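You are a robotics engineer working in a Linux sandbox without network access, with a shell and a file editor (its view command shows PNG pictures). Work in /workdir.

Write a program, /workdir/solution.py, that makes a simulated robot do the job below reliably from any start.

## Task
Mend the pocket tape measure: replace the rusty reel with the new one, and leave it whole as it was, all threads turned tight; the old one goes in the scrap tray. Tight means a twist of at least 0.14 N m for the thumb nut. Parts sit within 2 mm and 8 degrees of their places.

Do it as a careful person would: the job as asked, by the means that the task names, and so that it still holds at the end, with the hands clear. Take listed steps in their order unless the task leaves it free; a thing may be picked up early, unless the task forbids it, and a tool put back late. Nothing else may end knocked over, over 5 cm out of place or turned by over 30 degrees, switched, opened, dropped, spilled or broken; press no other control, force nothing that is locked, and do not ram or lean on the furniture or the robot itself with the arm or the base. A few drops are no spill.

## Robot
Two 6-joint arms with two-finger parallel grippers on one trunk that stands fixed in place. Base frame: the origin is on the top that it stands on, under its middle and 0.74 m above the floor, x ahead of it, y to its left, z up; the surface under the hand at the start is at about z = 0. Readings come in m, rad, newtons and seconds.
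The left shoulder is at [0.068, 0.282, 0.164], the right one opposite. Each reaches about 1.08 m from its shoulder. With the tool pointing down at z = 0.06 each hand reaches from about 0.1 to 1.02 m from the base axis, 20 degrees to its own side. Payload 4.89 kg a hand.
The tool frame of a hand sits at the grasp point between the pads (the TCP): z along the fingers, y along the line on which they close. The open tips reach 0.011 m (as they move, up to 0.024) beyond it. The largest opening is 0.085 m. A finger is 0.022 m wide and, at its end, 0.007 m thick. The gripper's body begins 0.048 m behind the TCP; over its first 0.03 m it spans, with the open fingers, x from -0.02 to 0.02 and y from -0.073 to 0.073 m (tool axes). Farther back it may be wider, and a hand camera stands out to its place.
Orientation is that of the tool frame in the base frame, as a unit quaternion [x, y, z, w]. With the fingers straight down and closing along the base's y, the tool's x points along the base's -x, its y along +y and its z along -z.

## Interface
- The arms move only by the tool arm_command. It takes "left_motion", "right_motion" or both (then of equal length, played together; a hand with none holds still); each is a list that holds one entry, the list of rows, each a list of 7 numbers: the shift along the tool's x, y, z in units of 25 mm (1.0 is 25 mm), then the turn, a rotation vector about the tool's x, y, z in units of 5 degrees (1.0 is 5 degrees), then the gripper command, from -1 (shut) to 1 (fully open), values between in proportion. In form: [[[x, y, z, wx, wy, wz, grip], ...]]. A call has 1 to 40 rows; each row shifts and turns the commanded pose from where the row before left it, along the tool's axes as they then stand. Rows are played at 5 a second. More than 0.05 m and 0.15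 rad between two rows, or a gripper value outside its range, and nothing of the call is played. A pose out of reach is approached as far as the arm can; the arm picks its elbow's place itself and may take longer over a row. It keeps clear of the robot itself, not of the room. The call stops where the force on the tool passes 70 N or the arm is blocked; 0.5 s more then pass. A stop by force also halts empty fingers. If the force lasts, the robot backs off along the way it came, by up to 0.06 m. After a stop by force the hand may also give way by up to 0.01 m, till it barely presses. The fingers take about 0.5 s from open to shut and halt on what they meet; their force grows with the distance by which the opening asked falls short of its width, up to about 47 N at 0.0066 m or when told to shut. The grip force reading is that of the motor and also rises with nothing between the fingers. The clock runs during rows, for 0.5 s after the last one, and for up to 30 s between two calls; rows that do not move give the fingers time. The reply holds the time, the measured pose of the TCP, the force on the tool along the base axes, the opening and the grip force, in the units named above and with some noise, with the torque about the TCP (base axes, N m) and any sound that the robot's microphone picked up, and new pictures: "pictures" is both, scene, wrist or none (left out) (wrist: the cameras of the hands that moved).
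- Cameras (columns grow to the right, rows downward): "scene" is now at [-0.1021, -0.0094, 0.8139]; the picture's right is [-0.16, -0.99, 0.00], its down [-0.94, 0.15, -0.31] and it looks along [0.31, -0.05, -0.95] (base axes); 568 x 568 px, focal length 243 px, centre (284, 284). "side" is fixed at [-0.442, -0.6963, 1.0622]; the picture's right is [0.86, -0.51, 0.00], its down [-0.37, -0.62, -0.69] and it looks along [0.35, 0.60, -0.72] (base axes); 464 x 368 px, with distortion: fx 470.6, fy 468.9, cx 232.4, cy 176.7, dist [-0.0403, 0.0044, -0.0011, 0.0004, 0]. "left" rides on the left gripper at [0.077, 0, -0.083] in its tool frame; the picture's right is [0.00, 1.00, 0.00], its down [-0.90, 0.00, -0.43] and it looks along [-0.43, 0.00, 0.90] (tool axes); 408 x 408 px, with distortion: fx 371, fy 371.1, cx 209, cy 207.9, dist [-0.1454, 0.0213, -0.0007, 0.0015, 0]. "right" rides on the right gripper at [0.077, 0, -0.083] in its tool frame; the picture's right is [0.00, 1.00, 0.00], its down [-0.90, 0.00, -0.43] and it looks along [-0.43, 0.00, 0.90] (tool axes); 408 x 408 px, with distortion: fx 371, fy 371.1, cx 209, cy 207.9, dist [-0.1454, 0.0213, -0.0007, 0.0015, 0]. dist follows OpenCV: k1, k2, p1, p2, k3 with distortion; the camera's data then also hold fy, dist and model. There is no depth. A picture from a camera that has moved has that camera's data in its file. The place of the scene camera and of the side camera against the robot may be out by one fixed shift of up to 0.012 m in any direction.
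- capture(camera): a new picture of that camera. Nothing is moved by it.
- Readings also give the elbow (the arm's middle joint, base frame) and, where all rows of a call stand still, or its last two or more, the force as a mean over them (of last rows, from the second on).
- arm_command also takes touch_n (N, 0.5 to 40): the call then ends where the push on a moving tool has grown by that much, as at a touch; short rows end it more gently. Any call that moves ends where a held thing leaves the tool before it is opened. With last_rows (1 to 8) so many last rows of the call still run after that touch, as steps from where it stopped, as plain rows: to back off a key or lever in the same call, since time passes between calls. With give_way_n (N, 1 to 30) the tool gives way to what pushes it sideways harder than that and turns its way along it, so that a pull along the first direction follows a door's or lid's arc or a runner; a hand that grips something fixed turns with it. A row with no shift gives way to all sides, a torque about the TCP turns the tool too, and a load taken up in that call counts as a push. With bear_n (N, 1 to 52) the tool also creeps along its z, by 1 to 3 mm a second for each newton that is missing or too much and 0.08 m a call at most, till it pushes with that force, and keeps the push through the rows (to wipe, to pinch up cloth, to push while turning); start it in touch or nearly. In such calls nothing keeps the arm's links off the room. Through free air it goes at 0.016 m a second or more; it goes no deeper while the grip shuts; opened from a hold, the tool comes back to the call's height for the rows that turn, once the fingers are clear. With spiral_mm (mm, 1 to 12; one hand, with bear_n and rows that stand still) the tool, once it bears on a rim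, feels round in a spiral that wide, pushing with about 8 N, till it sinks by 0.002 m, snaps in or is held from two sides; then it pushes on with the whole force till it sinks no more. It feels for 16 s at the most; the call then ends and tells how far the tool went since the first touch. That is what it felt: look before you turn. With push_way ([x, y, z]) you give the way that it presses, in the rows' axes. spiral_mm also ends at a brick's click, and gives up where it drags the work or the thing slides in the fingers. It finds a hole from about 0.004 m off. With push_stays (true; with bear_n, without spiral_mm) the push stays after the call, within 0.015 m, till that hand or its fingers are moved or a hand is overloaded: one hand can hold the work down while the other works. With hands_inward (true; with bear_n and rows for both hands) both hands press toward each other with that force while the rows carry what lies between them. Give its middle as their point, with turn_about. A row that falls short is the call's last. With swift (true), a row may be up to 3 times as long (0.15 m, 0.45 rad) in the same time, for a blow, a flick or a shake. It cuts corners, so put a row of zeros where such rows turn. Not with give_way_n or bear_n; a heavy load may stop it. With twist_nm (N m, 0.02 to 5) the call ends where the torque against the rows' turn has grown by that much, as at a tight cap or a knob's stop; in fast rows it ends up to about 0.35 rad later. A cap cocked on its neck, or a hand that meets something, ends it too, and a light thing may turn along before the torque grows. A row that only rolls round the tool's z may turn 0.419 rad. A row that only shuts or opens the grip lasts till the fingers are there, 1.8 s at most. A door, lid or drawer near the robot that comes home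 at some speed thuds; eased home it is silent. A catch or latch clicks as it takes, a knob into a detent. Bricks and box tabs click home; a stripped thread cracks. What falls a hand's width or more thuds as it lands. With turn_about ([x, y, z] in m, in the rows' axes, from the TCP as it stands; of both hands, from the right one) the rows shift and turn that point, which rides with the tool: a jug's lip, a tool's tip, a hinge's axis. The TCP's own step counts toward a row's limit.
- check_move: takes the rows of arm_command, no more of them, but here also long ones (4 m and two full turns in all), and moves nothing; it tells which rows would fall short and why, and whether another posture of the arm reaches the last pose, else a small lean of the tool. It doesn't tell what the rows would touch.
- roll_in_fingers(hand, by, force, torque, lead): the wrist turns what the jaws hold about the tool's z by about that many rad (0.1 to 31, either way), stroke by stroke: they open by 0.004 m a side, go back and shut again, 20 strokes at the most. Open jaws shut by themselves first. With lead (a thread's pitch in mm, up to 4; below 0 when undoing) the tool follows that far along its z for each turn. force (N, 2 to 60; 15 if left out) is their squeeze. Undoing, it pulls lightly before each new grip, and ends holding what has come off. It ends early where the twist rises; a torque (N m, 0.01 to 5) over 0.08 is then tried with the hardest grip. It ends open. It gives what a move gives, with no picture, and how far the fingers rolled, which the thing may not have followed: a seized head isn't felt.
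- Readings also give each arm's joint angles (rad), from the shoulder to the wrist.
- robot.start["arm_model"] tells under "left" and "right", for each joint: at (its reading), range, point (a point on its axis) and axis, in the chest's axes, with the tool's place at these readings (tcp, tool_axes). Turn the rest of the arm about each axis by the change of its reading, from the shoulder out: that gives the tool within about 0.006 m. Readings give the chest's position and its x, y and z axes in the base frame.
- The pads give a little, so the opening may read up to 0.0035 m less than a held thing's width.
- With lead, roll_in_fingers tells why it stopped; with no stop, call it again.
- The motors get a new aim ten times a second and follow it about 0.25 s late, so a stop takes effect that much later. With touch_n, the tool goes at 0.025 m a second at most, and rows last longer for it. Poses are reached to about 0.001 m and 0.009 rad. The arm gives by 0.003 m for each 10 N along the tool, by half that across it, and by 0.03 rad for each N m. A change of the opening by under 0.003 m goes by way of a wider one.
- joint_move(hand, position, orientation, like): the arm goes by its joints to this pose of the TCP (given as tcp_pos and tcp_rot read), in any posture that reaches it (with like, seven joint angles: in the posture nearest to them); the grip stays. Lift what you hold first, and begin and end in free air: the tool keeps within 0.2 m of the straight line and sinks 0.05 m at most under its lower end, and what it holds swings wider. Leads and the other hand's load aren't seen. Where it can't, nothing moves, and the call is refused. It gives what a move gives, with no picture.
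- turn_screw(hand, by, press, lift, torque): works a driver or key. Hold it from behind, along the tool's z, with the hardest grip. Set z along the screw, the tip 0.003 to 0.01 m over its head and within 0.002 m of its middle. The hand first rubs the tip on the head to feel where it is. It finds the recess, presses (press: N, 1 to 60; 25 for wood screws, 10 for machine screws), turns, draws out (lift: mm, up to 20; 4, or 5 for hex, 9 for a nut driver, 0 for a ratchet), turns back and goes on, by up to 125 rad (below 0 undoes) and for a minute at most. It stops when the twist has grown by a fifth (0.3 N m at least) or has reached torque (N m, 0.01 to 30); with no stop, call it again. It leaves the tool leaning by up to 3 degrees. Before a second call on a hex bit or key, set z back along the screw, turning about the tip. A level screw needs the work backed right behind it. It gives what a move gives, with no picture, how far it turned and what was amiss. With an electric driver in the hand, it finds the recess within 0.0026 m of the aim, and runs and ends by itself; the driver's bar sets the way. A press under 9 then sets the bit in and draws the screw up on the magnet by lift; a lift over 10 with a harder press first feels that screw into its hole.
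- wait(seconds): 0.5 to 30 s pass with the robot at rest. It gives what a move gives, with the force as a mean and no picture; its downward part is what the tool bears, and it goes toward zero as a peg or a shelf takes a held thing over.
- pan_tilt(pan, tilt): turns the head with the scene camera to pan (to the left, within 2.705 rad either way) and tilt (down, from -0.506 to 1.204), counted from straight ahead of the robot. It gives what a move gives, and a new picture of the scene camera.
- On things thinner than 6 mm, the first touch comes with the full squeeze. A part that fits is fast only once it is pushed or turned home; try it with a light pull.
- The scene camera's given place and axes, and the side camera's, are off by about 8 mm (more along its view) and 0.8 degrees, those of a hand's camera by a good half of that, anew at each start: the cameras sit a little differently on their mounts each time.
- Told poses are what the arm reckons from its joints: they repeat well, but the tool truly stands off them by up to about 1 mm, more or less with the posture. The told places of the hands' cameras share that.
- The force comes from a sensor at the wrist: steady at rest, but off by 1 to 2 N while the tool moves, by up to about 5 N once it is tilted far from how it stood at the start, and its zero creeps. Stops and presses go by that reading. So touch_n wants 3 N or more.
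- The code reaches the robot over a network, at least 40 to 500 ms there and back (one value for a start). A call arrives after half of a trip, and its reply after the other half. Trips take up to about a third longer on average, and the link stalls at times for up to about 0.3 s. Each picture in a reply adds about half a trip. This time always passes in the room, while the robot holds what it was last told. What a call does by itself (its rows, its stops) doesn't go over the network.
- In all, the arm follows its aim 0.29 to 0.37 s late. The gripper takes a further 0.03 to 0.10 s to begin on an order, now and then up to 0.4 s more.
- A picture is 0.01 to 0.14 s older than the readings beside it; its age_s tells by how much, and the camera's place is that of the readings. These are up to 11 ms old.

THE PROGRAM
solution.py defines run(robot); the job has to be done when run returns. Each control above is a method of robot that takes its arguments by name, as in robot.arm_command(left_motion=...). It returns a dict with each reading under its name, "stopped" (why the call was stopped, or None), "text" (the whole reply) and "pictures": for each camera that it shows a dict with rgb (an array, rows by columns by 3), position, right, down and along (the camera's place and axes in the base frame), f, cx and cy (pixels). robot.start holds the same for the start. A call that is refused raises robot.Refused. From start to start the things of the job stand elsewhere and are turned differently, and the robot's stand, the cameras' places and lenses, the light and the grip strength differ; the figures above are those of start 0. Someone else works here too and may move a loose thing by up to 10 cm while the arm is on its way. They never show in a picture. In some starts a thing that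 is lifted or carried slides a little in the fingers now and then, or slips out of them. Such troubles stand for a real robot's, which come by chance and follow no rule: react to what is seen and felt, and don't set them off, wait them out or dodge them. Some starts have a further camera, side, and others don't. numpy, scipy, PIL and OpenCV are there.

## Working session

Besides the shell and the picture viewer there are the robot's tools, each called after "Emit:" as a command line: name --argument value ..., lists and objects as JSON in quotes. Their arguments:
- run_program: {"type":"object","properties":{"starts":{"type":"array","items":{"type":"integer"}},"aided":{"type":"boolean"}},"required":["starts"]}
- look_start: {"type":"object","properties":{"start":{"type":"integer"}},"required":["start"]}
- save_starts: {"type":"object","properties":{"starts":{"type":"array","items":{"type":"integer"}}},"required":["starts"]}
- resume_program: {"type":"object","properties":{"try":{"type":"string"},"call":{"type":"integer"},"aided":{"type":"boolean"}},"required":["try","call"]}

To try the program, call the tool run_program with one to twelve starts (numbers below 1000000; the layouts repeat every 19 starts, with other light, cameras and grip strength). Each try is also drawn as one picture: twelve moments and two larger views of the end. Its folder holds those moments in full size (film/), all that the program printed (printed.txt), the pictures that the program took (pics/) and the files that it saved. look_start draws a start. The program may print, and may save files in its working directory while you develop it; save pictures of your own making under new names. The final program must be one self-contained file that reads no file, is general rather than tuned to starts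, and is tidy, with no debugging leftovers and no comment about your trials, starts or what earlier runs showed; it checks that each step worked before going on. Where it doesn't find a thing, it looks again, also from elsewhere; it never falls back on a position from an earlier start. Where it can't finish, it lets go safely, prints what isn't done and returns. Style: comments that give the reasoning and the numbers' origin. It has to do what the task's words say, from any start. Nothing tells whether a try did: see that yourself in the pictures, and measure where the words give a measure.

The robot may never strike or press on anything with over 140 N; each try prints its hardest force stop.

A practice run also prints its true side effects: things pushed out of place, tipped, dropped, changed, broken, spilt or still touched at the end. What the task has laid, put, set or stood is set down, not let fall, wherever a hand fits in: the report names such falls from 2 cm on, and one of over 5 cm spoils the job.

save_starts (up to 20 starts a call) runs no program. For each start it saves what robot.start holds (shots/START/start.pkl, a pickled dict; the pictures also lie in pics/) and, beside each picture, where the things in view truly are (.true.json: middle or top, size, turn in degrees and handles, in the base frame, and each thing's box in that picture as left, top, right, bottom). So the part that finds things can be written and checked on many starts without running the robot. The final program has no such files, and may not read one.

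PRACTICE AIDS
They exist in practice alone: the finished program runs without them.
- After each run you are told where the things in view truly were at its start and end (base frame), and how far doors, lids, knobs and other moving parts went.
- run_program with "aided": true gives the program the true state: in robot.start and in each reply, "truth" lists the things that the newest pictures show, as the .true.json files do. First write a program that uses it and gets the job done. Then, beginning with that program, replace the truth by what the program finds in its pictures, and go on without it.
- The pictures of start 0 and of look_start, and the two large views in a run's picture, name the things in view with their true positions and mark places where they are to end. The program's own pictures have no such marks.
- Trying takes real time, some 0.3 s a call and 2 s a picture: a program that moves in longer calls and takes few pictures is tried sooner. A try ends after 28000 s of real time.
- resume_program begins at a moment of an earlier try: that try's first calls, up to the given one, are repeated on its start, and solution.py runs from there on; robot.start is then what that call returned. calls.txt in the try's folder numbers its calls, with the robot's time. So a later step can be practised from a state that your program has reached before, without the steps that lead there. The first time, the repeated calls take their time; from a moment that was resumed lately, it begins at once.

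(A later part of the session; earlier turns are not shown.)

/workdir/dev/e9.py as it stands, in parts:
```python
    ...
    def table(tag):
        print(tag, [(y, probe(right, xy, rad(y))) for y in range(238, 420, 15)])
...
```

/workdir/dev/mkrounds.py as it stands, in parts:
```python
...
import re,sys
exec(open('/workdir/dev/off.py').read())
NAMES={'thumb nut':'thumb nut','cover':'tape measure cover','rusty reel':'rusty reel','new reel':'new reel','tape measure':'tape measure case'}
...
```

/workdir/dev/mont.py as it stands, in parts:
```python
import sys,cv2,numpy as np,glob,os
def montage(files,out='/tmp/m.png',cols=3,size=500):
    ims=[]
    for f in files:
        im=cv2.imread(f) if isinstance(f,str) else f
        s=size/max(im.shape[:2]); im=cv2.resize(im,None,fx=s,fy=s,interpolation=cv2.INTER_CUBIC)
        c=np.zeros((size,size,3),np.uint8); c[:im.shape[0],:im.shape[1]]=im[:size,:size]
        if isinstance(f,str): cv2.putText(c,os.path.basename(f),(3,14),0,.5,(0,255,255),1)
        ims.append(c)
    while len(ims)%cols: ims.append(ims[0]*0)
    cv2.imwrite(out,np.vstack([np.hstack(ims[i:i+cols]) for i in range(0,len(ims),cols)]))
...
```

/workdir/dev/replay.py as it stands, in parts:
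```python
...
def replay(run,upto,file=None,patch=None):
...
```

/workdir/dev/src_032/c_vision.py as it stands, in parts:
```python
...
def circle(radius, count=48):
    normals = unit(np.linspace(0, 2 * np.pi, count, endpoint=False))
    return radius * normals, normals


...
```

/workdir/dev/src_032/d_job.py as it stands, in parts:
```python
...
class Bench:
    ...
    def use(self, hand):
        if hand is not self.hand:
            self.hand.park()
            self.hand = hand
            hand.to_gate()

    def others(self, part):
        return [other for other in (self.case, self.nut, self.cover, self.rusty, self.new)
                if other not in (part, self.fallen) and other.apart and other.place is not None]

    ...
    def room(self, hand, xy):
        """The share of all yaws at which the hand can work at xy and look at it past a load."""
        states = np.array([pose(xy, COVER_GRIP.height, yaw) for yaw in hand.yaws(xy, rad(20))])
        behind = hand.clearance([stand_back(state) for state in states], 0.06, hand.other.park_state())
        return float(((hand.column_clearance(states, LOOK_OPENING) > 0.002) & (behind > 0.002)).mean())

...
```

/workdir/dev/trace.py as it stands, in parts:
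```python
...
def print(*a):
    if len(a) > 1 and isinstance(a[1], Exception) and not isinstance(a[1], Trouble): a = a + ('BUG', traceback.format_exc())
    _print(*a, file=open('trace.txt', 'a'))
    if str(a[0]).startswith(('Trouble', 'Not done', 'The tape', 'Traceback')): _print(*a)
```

```bash
cd /workdir; cat src/c_vision.py
```

```text
# --------------------------------------------------------------------------------------
# Seeing. A place is (x, y, z of the foot, yaw, tilt about x, tilt about y). A part's frame
# has its origin on the post's axis and x along the tape's tail. Sizes are measured in
# rectified pictures of the hand cameras.
# --------------------------------------------------------------------------------------

X, Y, Z, YAW, TILT_X, TILT_Y = range(6)

POST_TOP, CASE_FLOOR, CASE_RIM, CASE_LIP = 0.034, 0.003, 0.011, 0.0133
COVER_HEIGHT, REEL_HEIGHT, NUT_HEIGHT = 0.014, 0.018, 0.011
NUT_SEAT = CASE_RIM + COVER_HEIGHT
REEL_RADIUS, TRAY_FLOOR = 0.0225, 0.004
# Case and cover: a round of 20 degree facets that runs out into a square corner.
SHELL = np.r_[0.0287 * unit(rad(np.arange(30.0, 271, 20)))[:, :2], [[0.0307, -0.0287], [0.0307, 0.0035]]]
TAIL = np.array([[0.016, -0.0234], [0.034, -0.0234], [0.034, -0.0218], [0.016, -0.0218]])


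def circle(radius, count=48):
    normals = unit(np.linspace(0, 2 * np.pi, count, endpoint=False))
    return radius * normals, normals


def polygon(corners, spacing=0.003):
    """Points along a counter-clockwise outline, away from its corners, with outward normals."""
    corners = np.c_[corners, np.zeros(len(corners))]
    points, normals = [], []
    for a, b in zip(corners, np.roll(corners, -1, 0)):
        length = np.linalg.norm(b - a)
        for t in np.linspace(0, 1, int(length / spacing) + 2)[1:-1]:
            points.append(a + t * (b - a))
            normals.append(np.cross(b - a, UP) / length)
    return np.array(points), np.array(normals)


def inside(outline, wall=0.0):
    """The outline moved in by wall, and seen as the edge of a hole."""
    points, normals = outline
    return points - wall * normals, -normals


def at_heights(points, *heights):
    return np.concatenate([points + z * UP for z in heights])


# What the mast covers in a picture: its plate, its foot and its pole.
MAST_SOLIDS = [np.array([[x, y, z] for x in (-0.11, 0.078) for y in (-0.028, 0.028) for z in (0.088, 0.112)]),
               at_heights(circle(0.052, 12)[0], 0, 0.04),
               np.concatenate([circle(0.022, 6)[0] + end for end in MAST[0][:2]])]


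def corner_of(outline):
    return outline[0][np.linalg.norm(outline[0], axis=1) > 0.032]


@dataclass(eq=False)
class Look:
    """How a part shows from above."""
    top: float      # the height over its foot at which the rings are laid
    rings: list     # (colour, inner radius, outer radius, wanted there or not): these find it
    marks: tuple    # (colour, points) that lie off its round body: these tell its yaw
    edges: list     # (outline, low z, high z, shade that falls across it): these measure it

    @property
    def radius(self):
        return max(outer for _, _, outer, wanted in self.rings if wanted)

    @property
    def main_edge(self):
        """The look with only the round edge on its top, which needs no yaw."""
        return Look(self.top, self.rings, self.marks, self.edges[:1])

    @property
    def mirrored(self):
        """The look of a reel from below, where its tail runs the other way round."""
        flip = np.array([1, -1, 1])
        return Look(self.top, self.rings, (self.marks[0], self.marks[1] * flip),
                    [((points * flip, normals * flip), *rest) for (points, normals), *rest in self.edges])


def cover_look(foot):
    top = foot + COVER_HEIGHT
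    return Look(top, [("label", 0.0145, 0.021, True), ("dark", 0.0245, 0.0275, True)],
                ("black", at_heights(corner_of(inside(polygon(SHELL), 0.002)), top)),
                [(circle(0.0232, 72), top, top, "bright"), (polygon(SHELL), top - 0.0039, top, "cool")])


TAIL_MARKS = at_heights(polygon(TAIL, 0.002)[0], 0.006, 0.01, 0.015)
CASE_MARKS = ("yellow", at_heights(corner_of(inside(polygon(SHELL), 0.0015)), 0.008, CASE_RIM))
CASE_EDGE = (polygon(SHELL), 0.0018, 0.0113, "orange")
REEL_TOP = CASE_FLOOR + REEL_HEIGHT
HUB = circle(0.0143)
NEW_RINGS = [("yellow", 0.016, 0.021, True), ("pale", 0.006, 0.009, True), ("pale", 0.009, 0.0125, True)]
RUSTY_RINGS = [("rust", 0.016, 0.021, True), ("grey", 0.006, 0.012, True)]

COVER, CLOSED_CASE = cover_look(0), cover_look(CASE_RIM)
NEW_REEL = Look(REEL_HEIGHT, NEW_RINGS, ("yellow", TAIL_MARKS),
                [(HUB, REEL_HEIGHT, REEL_HEIGHT, "blue"), (circle(REEL_RADIUS), 0.0024, 0.0167, "orange"),
                 (polygon(TAIL, 0.001), 0.0034, 0.0163, "orange")])
RUSTY_REEL = Look(REEL_HEIGHT, RUSTY_RINGS, ("rust", TAIL_MARKS),
                  [(inside(HUB), REEL_HEIGHT, REEL_HEIGHT, "reddish")])
EMPTY_CASE = Look(0.008, [("yellow", 0.0245, 0.0285, True), ("black", 0.008, 0.018, True)], CASE_MARKS,
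                  [(inside(polygon(SHELL), 0.003), CASE_FLOOR, CASE_LIP, "orange"), CASE_EDGE])
RUSTY_IN_CASE = Look(REEL_TOP, RUSTY_RINGS, CASE_MARKS, [(inside(HUB), REEL_TOP, REEL_TOP, "reddish"), CASE_EDGE])
NEW_IN_CASE = Look(REEL_TOP, NEW_RINGS, CASE_MARKS, [(HUB, REEL_TOP, REEL_TOP, "blue"), CASE_EDGE])
NUT = Look(NUT_HEIGHT, [("grey", 0.004, 0.009, True), ("bare", 0.019, 0.025, True)], None,
           [(circle(0.0096), NUT_HEIGHT, NUT_HEIGHT, "steel dull"),
            (inside(circle(0.003, 20)), NUT_HEIGHT, NUT_HEIGHT, "steel")])
# A nut that fell may lie on anything, or on its knurled side.
FALLEN_NUT = Look(NUT_HEIGHT, [("dark", 0, 0.002, True), ("grey", 0.004, 0.009, True), ("black", 0.004, 0.009, False)],
                  None, NUT.edges)
NUT_ON_SIDE = Look(0.019, [("grey", 0, 0.005, True), ("black", 0, 0.005, False), ("grey", 0.014, 0.018, False)],
                   None, [])
# A reel that fell may lie upside down or stand on its edge. In the frame of one that stands, z points
# to the highest spot of its rim and its top looks toward -y.
UPTURNED_REEL = NEW_REEL.mirrored
NEW_ON_EDGE = Look(2 * REEL_RADIUS, [("yellow", 0, 0.006, True)], None, [])
RUSTY_ON_EDGE = Look(2 * REEL_RADIUS, [("rust", 0, 0.006, True)], None, [])
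FACES = {NEW_ON_EDGE: NEW_REEL, RUSTY_ON_EDGE: RUSTY_REEL}
SCRAP_TRAY = Look(0.015, [("red", 0.03, 0.06, True), ("red", 0.06, 0.075, True), ("red", 0.095, 0.11, False)],
                  None, [])


def ramp(value, none, full):
    return np.clip((value - none) / (full - none), 0, 1)


def table_colour(rgb):
    """The commonest colour near that of the wood; dividing by it cancels light and colour cast."""
    pixels = rgb[::4, ::4].reshape(-1, 3)
    hues, hue = np.log(pixels[:, :2] / pixels[:, 1:]), np.array([0.21, 0.37])
    colour = np.array([135.0, 110.0, 76.0])
    for reach in (0.15, 0.1, 0.07, 0.07):
        near = np.linalg.norm(hues - hue, axis=1) < reach
        if near.mean() > 0.03:
            hue, colour = np.median(hues[near], 0), np.median(pixels[near], 0)
    return colour


class View:
    """One picture of a hand's camera."""

    def __init__(self, hand, picture=None):
        self.hand = hand
        self.picture = picture or hand.robot.capture(camera=hand.name)["pictures"][hand.name]
        self.tcp, self.tool = hand.position, hand.axes
        rgb = cv2.GaussianBlur(self.picture["rgb"].astype(np.float32), (0, 0), 0.8) + 4
        wood = table_colour(rgb)
        r, g, b = np.moveaxis(rgb / wood.astype(np.float32), -1, 0)
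        # Against the wood at 0: yellow and orange 0.45 to 0.8, anything colourless -0.3 to -0.5.
        yellowness = 1 - b / g
        # Against the wood at 0: orange 0.13, rust 0.25, the red tray 0.6.
        redness = 1 - g / r
        yellow = ramp(yellowness, 0.25, 0.45) * ramp(redness, 0.45, 0.35)
        glare = ramp(r, 1.1, 1.35) * ramp(yellowness, -0.2, 0) * ramp(redness, 0.45, 0.35)
        self.maps = {
            "yellow": yellow,
            "label": np.maximum(yellow, glare),
            "rust": ramp(redness, 0.12, 0.2) * ramp(redness, 0.5, 0.4) * ramp(yellowness, 0.4, 0.3),
            "red": ramp(redness, 0.35, 0.48),
            "grey": ramp(yellowness, -0.08, -0.22) * ramp(redness, 0.15, 0.05),
            "dark": ramp(r, 0.85, 0.45),
            "black": ramp(r, 0.85, 0.55) * ramp(yellowness, 0.1, -0.15),
            "pale": ramp(r, 0.8, 1.1) * ramp(yellowness, 0.1, -0.15),
            "bare": ramp(abs(yellowness - 0.04), 0.26, 0.18) * ramp(abs(redness - 0.02), 0.16, 0.11),
            # Edges are measured in plain sums of channels, which blur does not shift.
            "orange": r - b, "blue": b / 2, "reddish": 3 * (r - g), "cool": b - r * wood[0] / wood[2],
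            "steel": 2 * b - r, "bright": r, "dull": -r,
            "seen": np.ones_like(r)}
        width = hand.width
        for side in (-1, 1):
            self.hide(self.tcp + np.array([[x, side * y, z] for x in (-0.0125, 0.0125) for y, z in (
                (width / 2 - 0.001, tip_reach(width) + 0.001), (width / 2 + 0.01, tip_reach(width) + 0.001),
                (width / 2 - 0.001, -0.02), (width / 2 + 0.03, -0.02))]) @ self.tool.T)
        for solid in MAST_SOLIDS:
            self.hide(solid)

    def frame(self, fix=None):
        """The camera's place and axes, corrected by a shift and a turn in its own axes."""
        fix = self.hand.camera_fix if fix is None else fix
        told = np.array([self.picture[axis] for axis in ("right", "down", "along")]).T
        return self.picture["position"] + told @ fix[:3], told @ Rotation.from_rotvec(fix[3:]).as_matrix()

    def project(self, points, fix=None):
        """The pixels of these points, by OpenCV's lens model."""
        origin, axes = self.frame(fix)
        x, y, depth = np.moveaxis((points - origin) @ axes, -1, 0)
        depth = np.maximum(depth, 1e-4)
        x, y = x / depth, y / depth
        k1, k2, p1, p2, k3 = self.picture.get("dist", np.zeros(5))
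        r2 = np.minimum(x * x + y * y, 1)       # the lens model only holds inside the picture
        radial = 1 + r2 * (k1 + r2 * (k2 + r2 * k3))
        xy, xx, yy = np.clip([x * y, x * x, y * y], -1, 1)
        x, y = x * radial + 2 * p1 * xy + p2 * (r2 + 2 * xx), y * radial + 2 * p2 * xy + p1 * (r2 + 2 * yy)
        f = self.picture["f"]
        return np.stack([f * x + self.picture["cx"], self.picture.get("fy", f) * y + self.picture["cy"]], -1)

    def hide(self, corners):
        """Take what a solid covers as not seen. Points between its corners stand in for those behind the camera."""
        origin, axes = self.frame()
        points = np.linspace(corners[:, None], corners, 9).reshape(-1, 3)
        points = points[(points - origin) @ axes[:, 2] > 0.01]
        if len(points):
            hull = cv2.convexHull(np.clip(self.project(points), -5000, 5000).astype(np.int32))
            cv2.fillConvexPoly(self.maps["seen"], hull, 0)

    def read(self, name, pixels):
        return map_coordinates(self.maps[name], [pixels[..., 1], pixels[..., 0]], order=1)

    def sample(self, name, points):
        pixels = self.project(points)
        return self.read(name, pixels) * self.read("seen", pixels)

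    def faces(self, point, normal):
        """Whether a face there shows, at 12 degrees or more."""
        toward = self.frame()[0] - point
        return toward @ normal > 0.2 * np.linalg.norm(toward)


def tilt_of(place):
    return Rotation.from_rotvec([place[TILT_X], place[TILT_Y], 0])


def axes_of(place):
    return tilt_of(place).as_matrix() @ spin(place[YAW])


def to_base(points, place):
    return points @ axes_of(place).T + place[:3]


def ground(centre, half, cell, z=0.0):
    steps = np.arange(-half, half + cell / 2, cell)
    x, y = np.meshgrid(centre[0] + steps, centre[1] + steps, indexing="ij")
    return np.stack([x, y, np.full_like(x, z)], -1)


def ring_kernel(inner, outer, cell):
    radius = np.linalg.norm(ground((0, 0), cell * np.ceil(outer / cell), cell), axis=-1)
    kernel = ((radius >= inner) & (radius <= outer)).astype(np.float32)
    return kernel / kernel.sum()


def detect(views, look, foot, centre, half, taken=(), witnesses=1):
    """The likeliest place of a part within half of centre, and its score (0 to 1).

    Only what truly lies at that height falls on the same spot in all views. A spot that fewer
    views show than there should be witnesses scores less.
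    """
    cell, rim = max(0.001, half / 300), max(ring[2] for ring in look.rings)
    grid = ground(centre, half + rim, cell, foot + look.top)
    total, shown, table = 0, 0, 0
    for view in views:
        pixels = view.project(grid)
        score = seen = view.read("seen", pixels)
        for colour, inner, outer, wanted in look.rings:
            share = cv2.filter2D(view.read(colour, pixels) * seen, -1, ring_kernel(inner, outer, cell))
            score = score * (share if wanted else 1 - share)
        total, shown = total + score, shown + seen
        table = np.maximum(table, view.read("bare", pixels) * seen)
    score = total / np.maximum(shown, witnesses) * (abs(grid[..., :2] - centre[:2]).max(-1) <= half)
    if half > 0.2:      # a wide search also sees the floor, where no wood of the table is near
        score *= ramp(cv2.filter2D(table, -1, ring_kernel(0.05, 0.12, cell)), 0.1, 0.3)
    for other in taken:
        score[np.linalg.norm(grid[..., :2] - other[:2], axis=-1) < 0.03] = 0
    best = grid.reshape(-1, 3)[score.argmax()]
    peak = (score >= 0.9 * score.max()) & (np.linalg.norm(grid - best, axis=-1) < 0.02)
    return np.r_[grid[peak].mean(0)[:2], foot, 0, 0, 0], float(score.max())


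def yaw_scores(views, look, place):
    yaws = rad(np.arange(0.0, 360, 2))
    colour, marks = look.marks
    points = np.array([marks @ spin(yaw).T for yaw in yaws]) @ tilt_of(place).as_matrix().T + place[:3]
    return yaws, sum((view.sample(colour, points) * (points[..., 2] > -0.002)).mean(1) for view in views)


def is_upturned(views, look, place):
    return yaw_scores(views, look.mirrored, place)[1].max() > yaw_scores(views, look, place)[1].max()


def likely_yaws(views, look, place):
    """Where the marks show best, the best first. A reel's tail that is seen edge-on is not the only peak."""
    yaws, score = yaw_scores(views, look, place)
    found = []
    for k in np.argsort(-score):
        near = abs(wrap(yaws - yaws[k])) < 0.2
        is_peak = score[k] >= max(score[near].max(), 0.5 * score.max())
        if is_peak and all(abs(wrap(yaws[k] - yaw)) > 0.2 for yaw in found):
            found.append(np.angle(np.exp(1j * yaws[near & (score >= 0.85 * score[k])]).sum()))
    return found[:3]


def match_edges(view, look, place, fix, reach):
    """For the points of a part's silhouettes: where the picture has an edge within reach (pixels)."""
    eye, axes = view.frame(fix)[0], axes_of(place)
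    offsets = np.arange(-reach - 0.5, reach + 0.6, 0.25)
    matches = []
    for (points, normals), low, high, shades in look.edges:
        outward = normals @ axes.T
        if (eye - place[:3]) @ axes[:, 2] < 0:      # a reel shows the same edges from behind
            low, high = look.top - low, look.top - high
        # A wall that faces the camera ends at its foot, one that faces away at its top.
        facing = ((eye - to_base(points, place)) * outward).sum(1) > 0
        points = points + np.where(facing, low, high)[:, None] * UP
        spots = to_base(points, place)
        pixels = view.project(spots, fix)
        tangent = view.project(spots + 0.001 * np.cross(axes[:, 2], outward), fix) - pixels
        across = tangent[:, ::-1] * [-1, 1] / np.linalg.norm(tangent, axis=1)[:, None]
        across *= np.sign(((view.project(spots + 0.001 * outward, fix) - pixels) * across).sum(1))[:, None]
        line = pixels[:, None] + offsets[:, None] * across[:, None]
        fall = np.max([view.read(shade, line - 0.5 * across[:, None]) - view.read(shade, line + 0.5 * across[:, None])
                       for shade in shades.split()], 0)
        best = fall.argmax(1)
        near = np.maximum(fall - 0.75 * fall.max(1)[:, None], 1e-9) * (abs(offsets - offsets[best, None]) < 1.5)
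        found = pixels + across * ((near @ offsets) / near.sum(1))[:, None]
        weight = ramp(fall.max(1), 0.02, 0.1) * (abs(offsets[best]) <= reach)
        seen = view.read("seen", line).min(1) > 0.99
        matches.append([values[seen] for values in (points, found, across, weight)])
    return [np.concatenate(values) for values in zip(*matches)]


def fit(views, look, place, free, reaches=(6, 3, 2), with_camera=False):
    """Move the part's edges onto those in the views. Returns its place and the share that agree.

    with_camera also finds the camera's place on its mount, and keeps it.
    """
    if not look.edges:
        return place, 0.0
    free = list(free) + (list(range(6, 12)) if with_camera else [])
    values = np.r_[place, views[0].hand.camera_fix]
    # Lengths in m and angles in rad that would be no surprise; they only hold what the edges leave open.
    usual = np.array([0.02, 0.02, 0.02, 0.5, 0.5, 0.5, 0.008, 0.008, 0.012, 0.01, 0.01, 0.01])[free]
    first = np.r_[place, np.zeros(6)][free]

    def misses(trial):
        values[free] = trial
        return np.concatenate([((view.project(to_base(points, values), values[6:]) - found) * across).sum(1)
                               for view, (points, found, across, _) in zip(views, matches)])

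    def costs(trial):
        """An edge that is far off counts little (Cauchy's loss), a surprising value in full."""
        edges = misses(trial) * weights / (reach / 5)
        return np.r_[reach / 5 * np.sign(edges) * np.sqrt(np.log1p(edges ** 2)), (trial - first) / usual]

    for reach in reaches:
        matches = [match_edges(view, look, values, values[6:], reach) for view in views]
        weights = np.concatenate([match[3] for match in matches])
        if weights.sum() < 10:
            return place, 0.0
        result = least_squares(costs, values[free], x_scale=usual)
        agree = float(((abs(misses(result.x)) < 0.9) * weights).mean())
    if with_camera:
        views[0].hand.camera_fix = values[6:].copy()
    return values[:6].copy(), agree


def measure(views, look, place, free=(X, Y, YAW)):
    """From a rough place to a fine one."""
    if look.marks is None:
        return fit(views, look, place, [axis for axis in free if axis != YAW])
    for _ in range(2):
        fits = [fit(views, look, np.r_[place[:YAW], yaw, place[TILT_X:]], free)
                for yaw in likely_yaws(views, look, place)]
        place, agree = fits[np.argmax([agree - 0.04 * rank for rank, (_, agree) in enumerate(fits)])]
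    return place, agree


def find_on_edge(views, look, centre, taken):
    """A reel that stands: its rim shows from all sides, and near that one of its faces from some."""
    face, best = FACES[look], (None, 0.0)
    top, score = detect(views, look, 0.0, centre, 0.1, taken, len(views) - 1)
    if score < 0.4:
        return top, 0.0
    hubs = np.concatenate([ground(top, 0.027, 0.003, z).reshape(-1, 3) for z in np.arange(0.018, 0.04, 0.003)])
    starts = []
    for tilt, about in product(rad([55, 75, 95]), circle(1, 18)[0]):
        place = np.r_[0, 0, 0, 0, tilt * about[:2]]
        normal = axes_of(place)[:, 2]
        facing = [view for view in views if view.faces(top[:3] + REEL_RADIUS * UP, normal)]
        if facing:
            score = 1
            for colour, inner, outer, _ in face.rings:
                rings = hubs[:, None] + to_base(circle((inner + outer) / 2, 10)[0], place)
                score = score * np.mean([view.sample(colour, rings) for view in facing], (0, 2))
            place[:3] = hubs[score.argmax()] - face.top * normal
            starts.append((score.max(), facing, place))
    for _, facing, place in sorted(starts, key=lambda start: -start[0])[:10]:
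        place, agree = fit(facing, face.main_edge, place, (X, Y, Z, TILT_X, TILT_Y), (10, 8, 6, 4, 3, 2))
        # To one view a flat reel may look like one that stands, but the others then miss its rim.
        rim = to_base(at_heights(circle(0.02)[0], 0.006, 0.012), place)
        rim = rim[rim[:, 2] > rim[:, 2].mean() + 0.01]
        if abs(axes_of(place)[2, 2]) < 0.65:
            best = max(best, (place, agree * ramp(share(views, face.rings[0][0], rim), 0.6, 0.9)), key=lambda f: f[1])
    place, sure = best
    if not sure:
        return top, 0.0
    # A view of the other face tells the distance far better than the hub's size does.
    normal = axes_of(place)[:, 2]
    either = [view for view in views if view.faces(place[:3], normal) or view.faces(place[:3], -normal)]
    place, _ = fit(either or views, face.main_edge, place, (X, Y, Z, TILT_X, TILT_Y), (10, 6, 3, 2))
    normal = axes_of(place)[:, 2] * (-1 if is_upturned(views, face, place) else 1)
    yaw = np.arctan2(normal[1], normal[0]) + np.pi / 2
    standing = np.r_[to_base(face.top / 2 * UP, place), yaw, -np.arcsin(normal[2]) * unit(yaw)[:2]]
    return np.r_[to_base(-REEL_RADIUS * UP, standing), standing[3:]], sure


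def find_askew(views, look, centre, taken):
    """A part that may lie at any height and tilt, in views from several sides, and how sure that is (0 to 1)."""
    if look in FACES:
        return find_on_edge(views, look, centre, taken)
    found = [detect(views, look, foot, centre, 0.1, taken, len(views) - 1) for foot in np.arange(0, 0.04, 0.004)]
    found.sort(key=lambda f: -f[1])
    rough, score = found[0]
    if look is NUT_ON_SIDE:
        # The knurls run along the axis, so the brightness changes across it and nowhere else.
        patch = ground(rough, 0.004, 0.0004, rough[Z] + look.top)
        slopes = [np.gradient(view.sample("bright", patch)) for view in views]
        doubled = np.concatenate([(along_x + 1j * along_y).ravel() ** 2 for along_x, along_y in slopes])
        rough[YAW] = np.angle(-doubled.sum()) / 2
        return rough, ramp(score, 0.4, 0.7) * abs(doubled.sum()) / (abs(doubled).sum() + 1e-9)
    # A fit only finds a tilt that is near the one it begins with, and a tilt blurs the height.
    best = (rough, 0.0)
    for rough, score in found[:5]:
        for tilt in np.r_[[[0, 0]], 0.45 * circle(1, 6)[0][:, :2]]:
            if best[1] < 0.7 and score > 0.12:
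                place = np.r_[rough[:4], tilt]
                place[:3] += rough[:3] + look.top * UP - to_base(look.top * UP, place)
                best = max(best, fit(views, look.main_edge if look.marks else look, place, (X, Y, Z, TILT_X, TILT_Y),
                                     (10, 8, 6, 4, 3, 2)), key=lambda f: f[1])
    if not best[1] or look in (NEW_REEL, UPTURNED_REEL) and is_upturned(views, look, best[0]):
        return best[0], 0.0
    return measure(views, look, best[0], range(6))


def calibrate(views, look, place):
    """Find how the camera sits on its mount from several views of one part at a known height."""
    hand = views[0].hand
    before, hand.camera_fix = hand.camera_fix, np.zeros(6)
    place = place.copy()
    place[YAW] = likely_yaws(views, look, place)[0] if look.marks else 0
    place, _ = fit(views, look.main_edge, place, (X, Y), (20, 12, 8, 5, 3), with_camera=True)
    place, _ = measure(views, look, place)
    place, agree = fit(views, look, place, (X, Y, YAW), (3, 2), with_camera=True)
    if agree < 0.45:
        hand.camera_fix = before
    return agree >= 0.45


def share(views, colour, points):
    """How much of what is seen of these points has that colour."""
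    return (sum(view.sample(colour, points).sum() for view in views)
            / (sum(view.sample("seen", points).sum() for view in views) + 1e-6))


def disc(place, inner, outer, z=0.0):
    points = ground(place, outer, 0.002, z).reshape(-1, 3)
    radius = np.linalg.norm(points[:, :2] - place[:2], axis=1)
    return points[(radius >= inner) & (radius <= outer)]


def around(look, place):
    """Points just outside a part."""
    return disc(place, look.radius + 0.005, look.radius + 0.015)


def floor_under(views, look, place):
    """The height of what a part lies on: the table or a tray, told by the colour around it."""
    points = around(look, place)
    in_tray = share(views, "grey", points) + share(views, "red", points) > share(views, "bare", points)
    return TRAY_FLOOR if in_tray else 0.0


def nut_shows(view, place):
    """The side of the nut that faces the camera is black; without it the label shows there."""
    points, normals = circle(0.0098)
    toward = view.frame()[0] - place[:3]
    facing = normals @ toward > 0.6 * np.linalg.norm(toward[:2])
    return share([view], "dark", at_heights(points[facing], NUT_SEAT + 0.007, NUT_SEAT + 0.009) + place[:3]) > 0.4


def leaflet_corners(leaflet):
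    half_width, half_depth, height = LEAFLET + 0.005
    return to_base(np.array([[x, y, z] for x in (-half_width, half_width) for y, z in (
        (-half_depth, 0), (half_depth, 0), (half_depth, height))]), np.r_[leaflet[:2], 0, leaflet[2], 0, 0])


def find_leaflet(views):
    """The leaflet's foot is a straight step from wood to paper, with printed paper rising behind it.

    Its sloping sides show steps too, but those do not fall on one line of the table in all views.
    """
    half_width, half_depth, height = LEAFLET
    cell = 0.004
    grid = ground((0, 0), 0.552, cell)
    maps = [np.stack([view.sample(name, grid) for view in views], -1).astype(np.float32)
            for name in ("blue", "bare", "seen")]
    face = np.array([[x, (2 * t - 1) * half_depth, t * height]
                     for x in np.linspace(-0.2, 0.2, 21) for t in np.linspace(0.05, 0.6, 12)])
    middle, best = (len(grid) - 1) / 2, (0.15, None)
    for yaw in rad(np.arange(-180.0, 180, 1.5)):
        # Rows of the turned maps run along the leaflet's x, columns along its y.
        turn = cv2.getRotationMatrix2D((middle, middle), -np.degrees(yaw), 1)
        blue, bare, known = (cv2.warpAffine(image, turn, image.shape[:2]) for image in maps)
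        step = ramp(np.roll(blue, -2, 1) - np.roll(blue, 1, 1), 0.03, 0.2) * np.roll(bare, 3, 1)
        votes = (step - 0.4) * (np.roll(known, -2, 1) * np.roll(known, 1, 1) > 0.99)
        votes = cv2.blur(votes.sum(-1).astype(np.float32), (1, int(2 * half_width / cell)))
        row, column = np.unravel_index(votes.argmax(), votes.shape)
        place = np.r_[spin(yaw) @ [(row - middle) * cell, (column - middle) * cell + half_depth, 0], yaw, 0, 0]
        paper, ink = (share(views, colour, to_base(face, place)) for colour in ("pale", "dark"))
        score = votes.max() * ramp(paper, 0.15, 0.4) * ramp(ink, 0.03, 0.15) * ramp(paper + ink, 0.5, 0.8)
        if score > best[0]:
            best = (score, place[[X, Y, YAW]])
    return best[1]
```

```bash
cd /workdir; ls runs | tail -15; ls runs/032_start76; cut -c1-200 runs/032_start76/trace.txt | tail -80; cat dev/replay.py
```

```text
031_start69
031_start70
031_start71
032_start72
032_start73
032_start74
032_start75
032_start76
032_start77
032_start78
032_start79
032_start80
032_start81
032_start82
032_start83
calls.txt
film
film.png
log.pkl
pics
printed.txt
solution.py
trace.txt
[186 #94] stance left toward -15 bank -50 room 19
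[225 #106] pinned [ 0.6  1.2 -2.4] [-5.1 -4.1 29.2] turner [2.3 3.1 0.7]
[240 #114] wrench True 1/24 0/24 8/18 -3/18 0/24 0/24 3/18 -1/18 [ 0.6 -0.3 -0.2] [-2.6  0.  27.5]
[270 #125] see tape measure CLOSED_CASE (-102.4 213.9 0.0 y33.1) 0.98 
   strokes 314+0:? 314+0:? 313+1:? 314+0:? 314+0:? 313+1:? 314+0:? 315+0:?
[428 #201] take thumb nut w18.5  (0.4 0.3 -28.5 y160.3) 0.57 
[434 #206] held True (0.1 0.0 -28.5 y160.3) 0.56 fit 
[442 #209] let go thumb nut (-144.8 110.3 -0.6 y40.2) F [-0.1 -0.8  0. ] case 0.17 
[447 #213] see tape measure CLOSED_CASE (-103.8 211.1 0.0 y37.2) 0.97 
[457 #217] take cover w57.1  (0.3 -0.0 -24.9 y-129.0) 1.00 
[471 #220] held True (-0.1 0.2 -24.9 y-129.0) 1.00 fit 
[478 #223] let go cover (305.3 335.0 0.1 y36.2) F [ 0.7 -0.3  0.8] case 0.97 
[486 #227] see tape measure RUSTY_IN_CASE (-105.0 211.6 0.0 y39.6) 0.84 
[495 #229] tray (-3.9 -216.2 0.0 y0.0) 
[503 #231] see tape measure RUSTY_IN_CASE (-104.9 211.6 0.0 y39.8) 0.84 
[515 #235] take rusty reel w44.4  (1.1 -0.1 -34.1 y51.7) 0.96 
[531 #239] held False (1.1 -0.1 -34.1 y51.7) 0.73 fit 
[537 #242] let go rusty reel (-4.0 -216.1 7.8 y66.5) F [ 0.4 -0.5  0.1] case 0.84 
[541 #246] see rusty reel RUSTY_REEL (-4.4 -216.3 4.0 y76.5) 1.00 
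[551 #249] see tape measure EMPTY_CASE (-104.4 211.3 0.0 y37.7) 0.60 
[553 #251] see new reel NEW_REEL (33.5 197.1 4.0 y63.8) 0.87 
[553 #251] use right
[578 #256] see new reel NEW_REEL (33.0 197.1 4.0 y63.2) 0.73 
[585 #260] take new reel w44.9  (0.4 -0.8 -33.8 y-160.7) 0.72 
Trouble: the new reel slipped out
[588 #261] make safe [ 33.1 197.2  68.4] [ 0.2  0.6 -0.2] w0.0 stopped in row 7 (right hand): the held thing left the tool; the commanded pose is now the measured one
[608 #271] round new reel NEW_REEL (31.6 198.2 3.7 y58.8) tilt 0 0.00 true None None None
[608 #271] askew way (array([ 31.5, 198.1,  37.5]), array([333.8,   0. ,   0. ])) free 0.25
[629 #278] held False (-0.3 -0.0 -33.3 y85.0) 0.71 fit 
[637 #281] let go new reel (140.3 260.1 -0.2 y85.0) F [-0.1  0.5  0.8] case 0.60 
[642 #285] see tape measure EMPTY_CASE (-104.5 211.3 0.0 y38.5) 0.70 
[645 #287] see new reel NEW_REEL (141.2 260.8 0.0 y83.5) 0.64 
[656 #291] take new reel w44.9  (1.2 -0.5 -34.7 y-160.1) 0.72 
[662 #294] held True (1.3 -1.0 -34.7 y-160.1) 0.74 fit 
Trouble: the new reel stuck 9 mm over its seat
[697 #300] make safe [-103.1  210.9   46.5] [-0.4  0.7  3.3] w43.9 None
Trouble: the right hand lost its load at [0.1 0.1]
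[705 #303] make safe [ 64.2 129.9 165.3] [0.  0.5 0.3] w0.0 stopped in row 14 (right hand): the held thing left the tool; the commanded pose is now the measured one
[747 #320] round new reel UPTURNED_REEL (-56.6 173.2 -0.8 y48.0) tilt 0 0.60 true None None None
[747 #320] askew way (array([-61.4, 184.8,  26.3]), array([113.,  35.,   0.])) free 0.87
[787 #328] held False (17.1 -0.4 -38.6 y-65.0) 0.12 fit 
[794 #331] let go new reel (-115.3 -115.0 1.4 y115.0) F [-1.8  0.8  0.5] case 0.84 
[828 #349] round new reel NEW_ON_EDGE (-117.0 -71.4 -0.7 y-81.4) tilt 2 0.93 true None None None
[828 #349] askew way (array([-115. ,  -75.1,   56.7]), array([278.6,   0. ,   0. ])) free 0.79
[855 #356] held False (-4.3 -19.4 -52.1 y0.0) 0.00 fit 
[863 #359] let go new reel (-115.2 -114.3 -0.7 y90.0) F [ 0.3 -0.2  1. ] case 0.84 
[881 #369] round new reel NEW_REEL (-128.6 -105.1 -0.7 y-27.1) tilt 1 0.41 true None None None
[900 #372] see tape measure EMPTY_CASE (-103.9 211.3 0.0 y36.7) 0.87 
[914 #375] see new reel NEW_REEL (-129.2 -105.5 0.0 y-25.0) 0.68 
[922 #379] take new reel w44.4  (0.8 -0.5 -34.0 y-160.7) 0.57 
[935 #382] held False (0.8 -0.5 -34.0 y-160.7) 0.73 fit 
Trouble: the new reel slid in the fingers
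[935 #382] make safe [-54.2 226.   74.3] [-0.3  0.   0. ] w43.9 None
Trouble: the right hand lost its load at [0.  0.2]
[941 #383] make safe [ 39.9 214.2 147.5] [ 0.   0.5 -0.6] w0.0 stopped in row 10 (right hand): the held thing left the tool; the commanded pose is now the measured one
[976 #400] round new reel NEW_REEL (11.8 172.0 4.8 y-0.7) tilt 2 0.99 true None None None
[976 #400] askew way None free 0.27
[987 #402] see tape measure EMPTY_CASE (-103.5 211.0 0.0 y36.9) 0.91 
[991 #404] see new reel NEW_REEL (11.3 172.1 4.0 y-1.8) 0.87 
[991 #404] use left
[1011 #409] see new reel NEW_REEL (10.8 172.2 4.0 y-0.5) 0.79 
[1024 #413] take new reel w44.9  (1.5 -0.5 -34.9 y48.7) 0.73 
Trouble: the new reel slipped out
[1027 #414] make safe [ 10.5 171.9  75.2] [ 1.  -0.8 -0.2] w0.0 stopped in row 7 (left hand): the held thing left the tool; the commanded pose is now the measured one
[1043 #423] round new reel NEW_REEL (10.7 173.4 3.5 y-8.0) tilt 1 0.39 true None None None
[1043 #423] askew way (array([ 10.3, 172.7,  37.3]), array([267. ,   1.2,   0.5])) free 0.33
Trouble: no free spot for the new reel
[1061 #428] make safe [ 10.  172.4  74.1] [ 1.2 -0.7 -0.6] w45.1 None
Trouble: no free spot for the new reel
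[1061 #428] make safe [ 10.  172.4  74.1] [ 1.2 -0.7 -0.6] w45.1 None
Trouble: no free spot for the new reel
[1061 #428] make safe [ 10.  172.4  74.1] [ 1.2 -0.7 -0.6] w45.1 None
Trouble: no free spot for the new reel
[1061 #428] make safe [ 10.  172.4  74.1] [ 1.2 -0.7 -0.6] w45.1 None
Trouble: no free spot for the new reel
[1061 #428] make safe [ 10.  172.4  74.1] [ 1.2 -0.7 -0.6] w45.1 None
Trouble: no free spot for the new reel
[1061 #428] make safe [ 10.  172.4  74.1] [ 1.2 -0.7 -0.6] w45.1 None
[1075 #429] let go new reel (10.1 172.5 4.0 y-8.0) F [ 0.9 -0.7  0.8] case 0.91 
Not done: the new reel is not in; the tape measure is not screwed shut; the nut is not tight; the tape measure may not lie as it lay
"""Replay a recorded try through its own solution.py (or another file); stops after call `upto`."""
import pickle,sys,os
class Stop(BaseException): pass
class Fake:
    class Refused(Exception): pass
    def __init__(s,run,upto):
        s.log=pickle.load(open(f'/workdir/runs/{run}/log.pkl','rb')); s.start=s.log[0][2]; s.i=0; s.upto=upto
    def __getattr__(s,name):
        def f(**kw):
            s.i+=1
            if s.i>s.upto or s.i>=len(s.log): raise Stop()
            assert s.log[s.i][0]==name,(s.i,name,s.log[s.i][0])
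            return s.log[s.i][2]
        return f
def replay(run,upto,file=None,patch=None):
    g={'__name__':'sol'}; import types
    m=types.ModuleType('sol'); sys.modules['sol']=m; g=m.__dict__
    exec(compile(open(file or f'/workdir/runs/{run}/solution.py').read(),'sol','exec'),g)
    jobs=[]; init=g['Job'].__init__
    def i2(s,r): init(s,r); jobs.append(s)
    g['Job'].__init__=i2
    if patch: patch(g)
    g['PROXY']=g['Proxy'](Fake(run,upto))
    try: g['_run'](g['PROXY'])
    except Stop: pass
    return g,jobs[0]
```

```bash
cd /workdir; cat > /tmp/r76.py <<'EOF'
import sys; sys.path.insert(0,'/workdir/dev')
import numpy as np, io, contextlib, cv2, pickle
from replay import replay
with contextlib.redirect_stdout(io.StringIO()):
    g,job=replay('032_start76',427)
np.set_printoptions(precision=3,suppress=True)
print(job.hand.name, job.held and job.held.name, job.hand.state, job.hand.load)
for p in (job.case,job.nut,job.cover,job.rusty,job.new,job.tray): print(p.name,p.place,p.apart)
print('leaflet',job.hand.leaflet, 'home',job.home)
part=job.new
radius = max(part.grip.radius, 0.025) + 0.015
free = cv2.filter2D(job.bare, -1, g['ring_kernel'](0, radius, 0.005), borderType=cv2.BORDER_CONSTANT) > 0.99
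spots = job.table[::3, ::3][free[::3, ::3]]
for other in job.others(part) + [job.tray]:
    apart = radius + (other.grip.radius + 0.008 if other.grip else 0.082)
    spots = spots[np.linalg.norm(spots[:, :2] - other.place[:2], axis=1) > apart]
print(len(spots))
import matplotlib; matplotlib.use('Agg'); import matplotlib.pyplot as plt
fig,ax=plt.subplots(1,2,figsize=(14,8))
for a,h in zip(ax,job.hands):
    a.imshow(job.bare,extent=(-0.4,0.4,0.55,-0.25),cmap='gray')
    r=[job.room(h,s) for s in spots]
    sc=a.scatter(spots[:,1],spots[:,0],c=r,vmin=0,vmax=1,s=25); a.set_title(h.name)
    for p in (job.case,job.nut,job.cover,job.rusty,job.new): a.text(p.place[1],p.place[0],p.name[:5],color='r')
    a.invert_xaxis(); a.invert_yaxis()
plt.colorbar(sc); plt.savefig('/tmp/m.png',dpi=80)
EOF
time python3 /tmp/r76.py
```

```text
left new reel [ 0.01   0.173  0.075  4.66   0.    -0.   ] 0.048
tape measure [-0.104  0.211  0.     0.644  0.     0.   ] True
thumb nut [-0.145  0.11  -0.001  6.985  0.     0.   ] True
cover [0.305 0.335 0.    0.631 0.    0.   ] True
rusty reel [-0.004 -0.216  0.004  1.336  0.     0.   ] True
new reel [ 0.011  0.173  0.004 -0.14   0.021 -0.009] True
scrap tray [-0.004 -0.216  0.     0.     0.     0.   ] False
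leaflet [ 0.288 -0.009 -1.754] home [ 0.112  0.013  0.    -2.172  0.     0.   ]
77Traceback (most recent call last):
  File "/tmp/r76.py", line 18, in <module>
    import matplotlib; matplotlib.use('Agg'); import matplotlib.pyplot as plt
    ^^^^^^^^^^^^^^^^^
ModuleNotFoundError: No module named 'matplotlib'

real	1m40.978s
user	1m38.464s
sys	0m0.338s
```

```bash
cd /workdir; cat > /tmp/r76.py <<'EOF'
import sys; sys.path.insert(0,'/workdir/dev')
import numpy as np, io, contextlib, cv2, pickle
from replay import replay
with contextlib.redirect_stdout(io.StringIO()):
    g,job=replay('032_start76',427)
np.set_printoptions(precision=3,suppress=True)
state=dict(bare=job.bare,table=job.table,leaflet=job.hand.leaflet,parts={p.name:(p.place,p.apart) for p in (job.case,job.nut,job.cover,job.rusty,job.new,job.tray)},readings={k:v for k,v in job.hand.readings.items() if k!='pictures'})
pickle.dump(state,open('/tmp/s76.pkl','wb'))
part=job.new
radius = max(part.grip.radius, 0.025) + 0.015
free = cv2.filter2D(job.bare, -1, g['ring_kernel'](0, radius, 0.005), borderType=cv2.BORDER_CONSTANT) > 0.99
spots = job.table[::3, ::3][free[::3, ::3]]
allspots=spots
for other in job.others(part) + [job.tray]:
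    apart = radius + (other.grip.radius + 0.008 if other.grip else 0.082)
    spots = spots[np.linalg.norm(spots[:, :2] - other.place[:2], axis=1) > apart]
print(len(spots))
ims=[]
for h in job.hands:
    im=cv2.cvtColor((job.bare*120+40).astype(np.uint8),cv2.COLOR_GRAY2BGR)
    im=cv2.resize(im,None,fx=4,fy=4,interpolation=cv2.INTER_NEAREST)
    def px(p): return (int((p[1]+0.4)/0.005*4),int((p[0]+0.25)/0.005*4))
    for s in spots:
        r=job.room(h,s)
        cv2.circle(im,px(s),4,(0,int(255*r),int(255*(1-r))) if r>0 else (255,0,0),-1)
        print(h.name,s[:2],round(r,2)) if r>0 and h.name=='left' else None
    im=im[::-1,::-1].copy()
    for p in (job.case,job.nut,job.cover,job.rusty,job.new):
        x,y=px(p.place); cv2.putText(im,p.name[:5],(im.shape[1]-x,im.shape[0]-y),0,0.5,(0,255,255),1)
    ims.append(im)
cv2.imwrite('/tmp/m.png',np.hstack(ims))
EOF
time python3 /tmp/r76.py
```

```text
77
left [ 0.08  -0.085] 0.12
left [ 0.14 -0.28] 0.12
left [ 0.155 -0.28 ] 0.06
real	1m34.695s
user	1m33.827s
sys	0m0.362s
```

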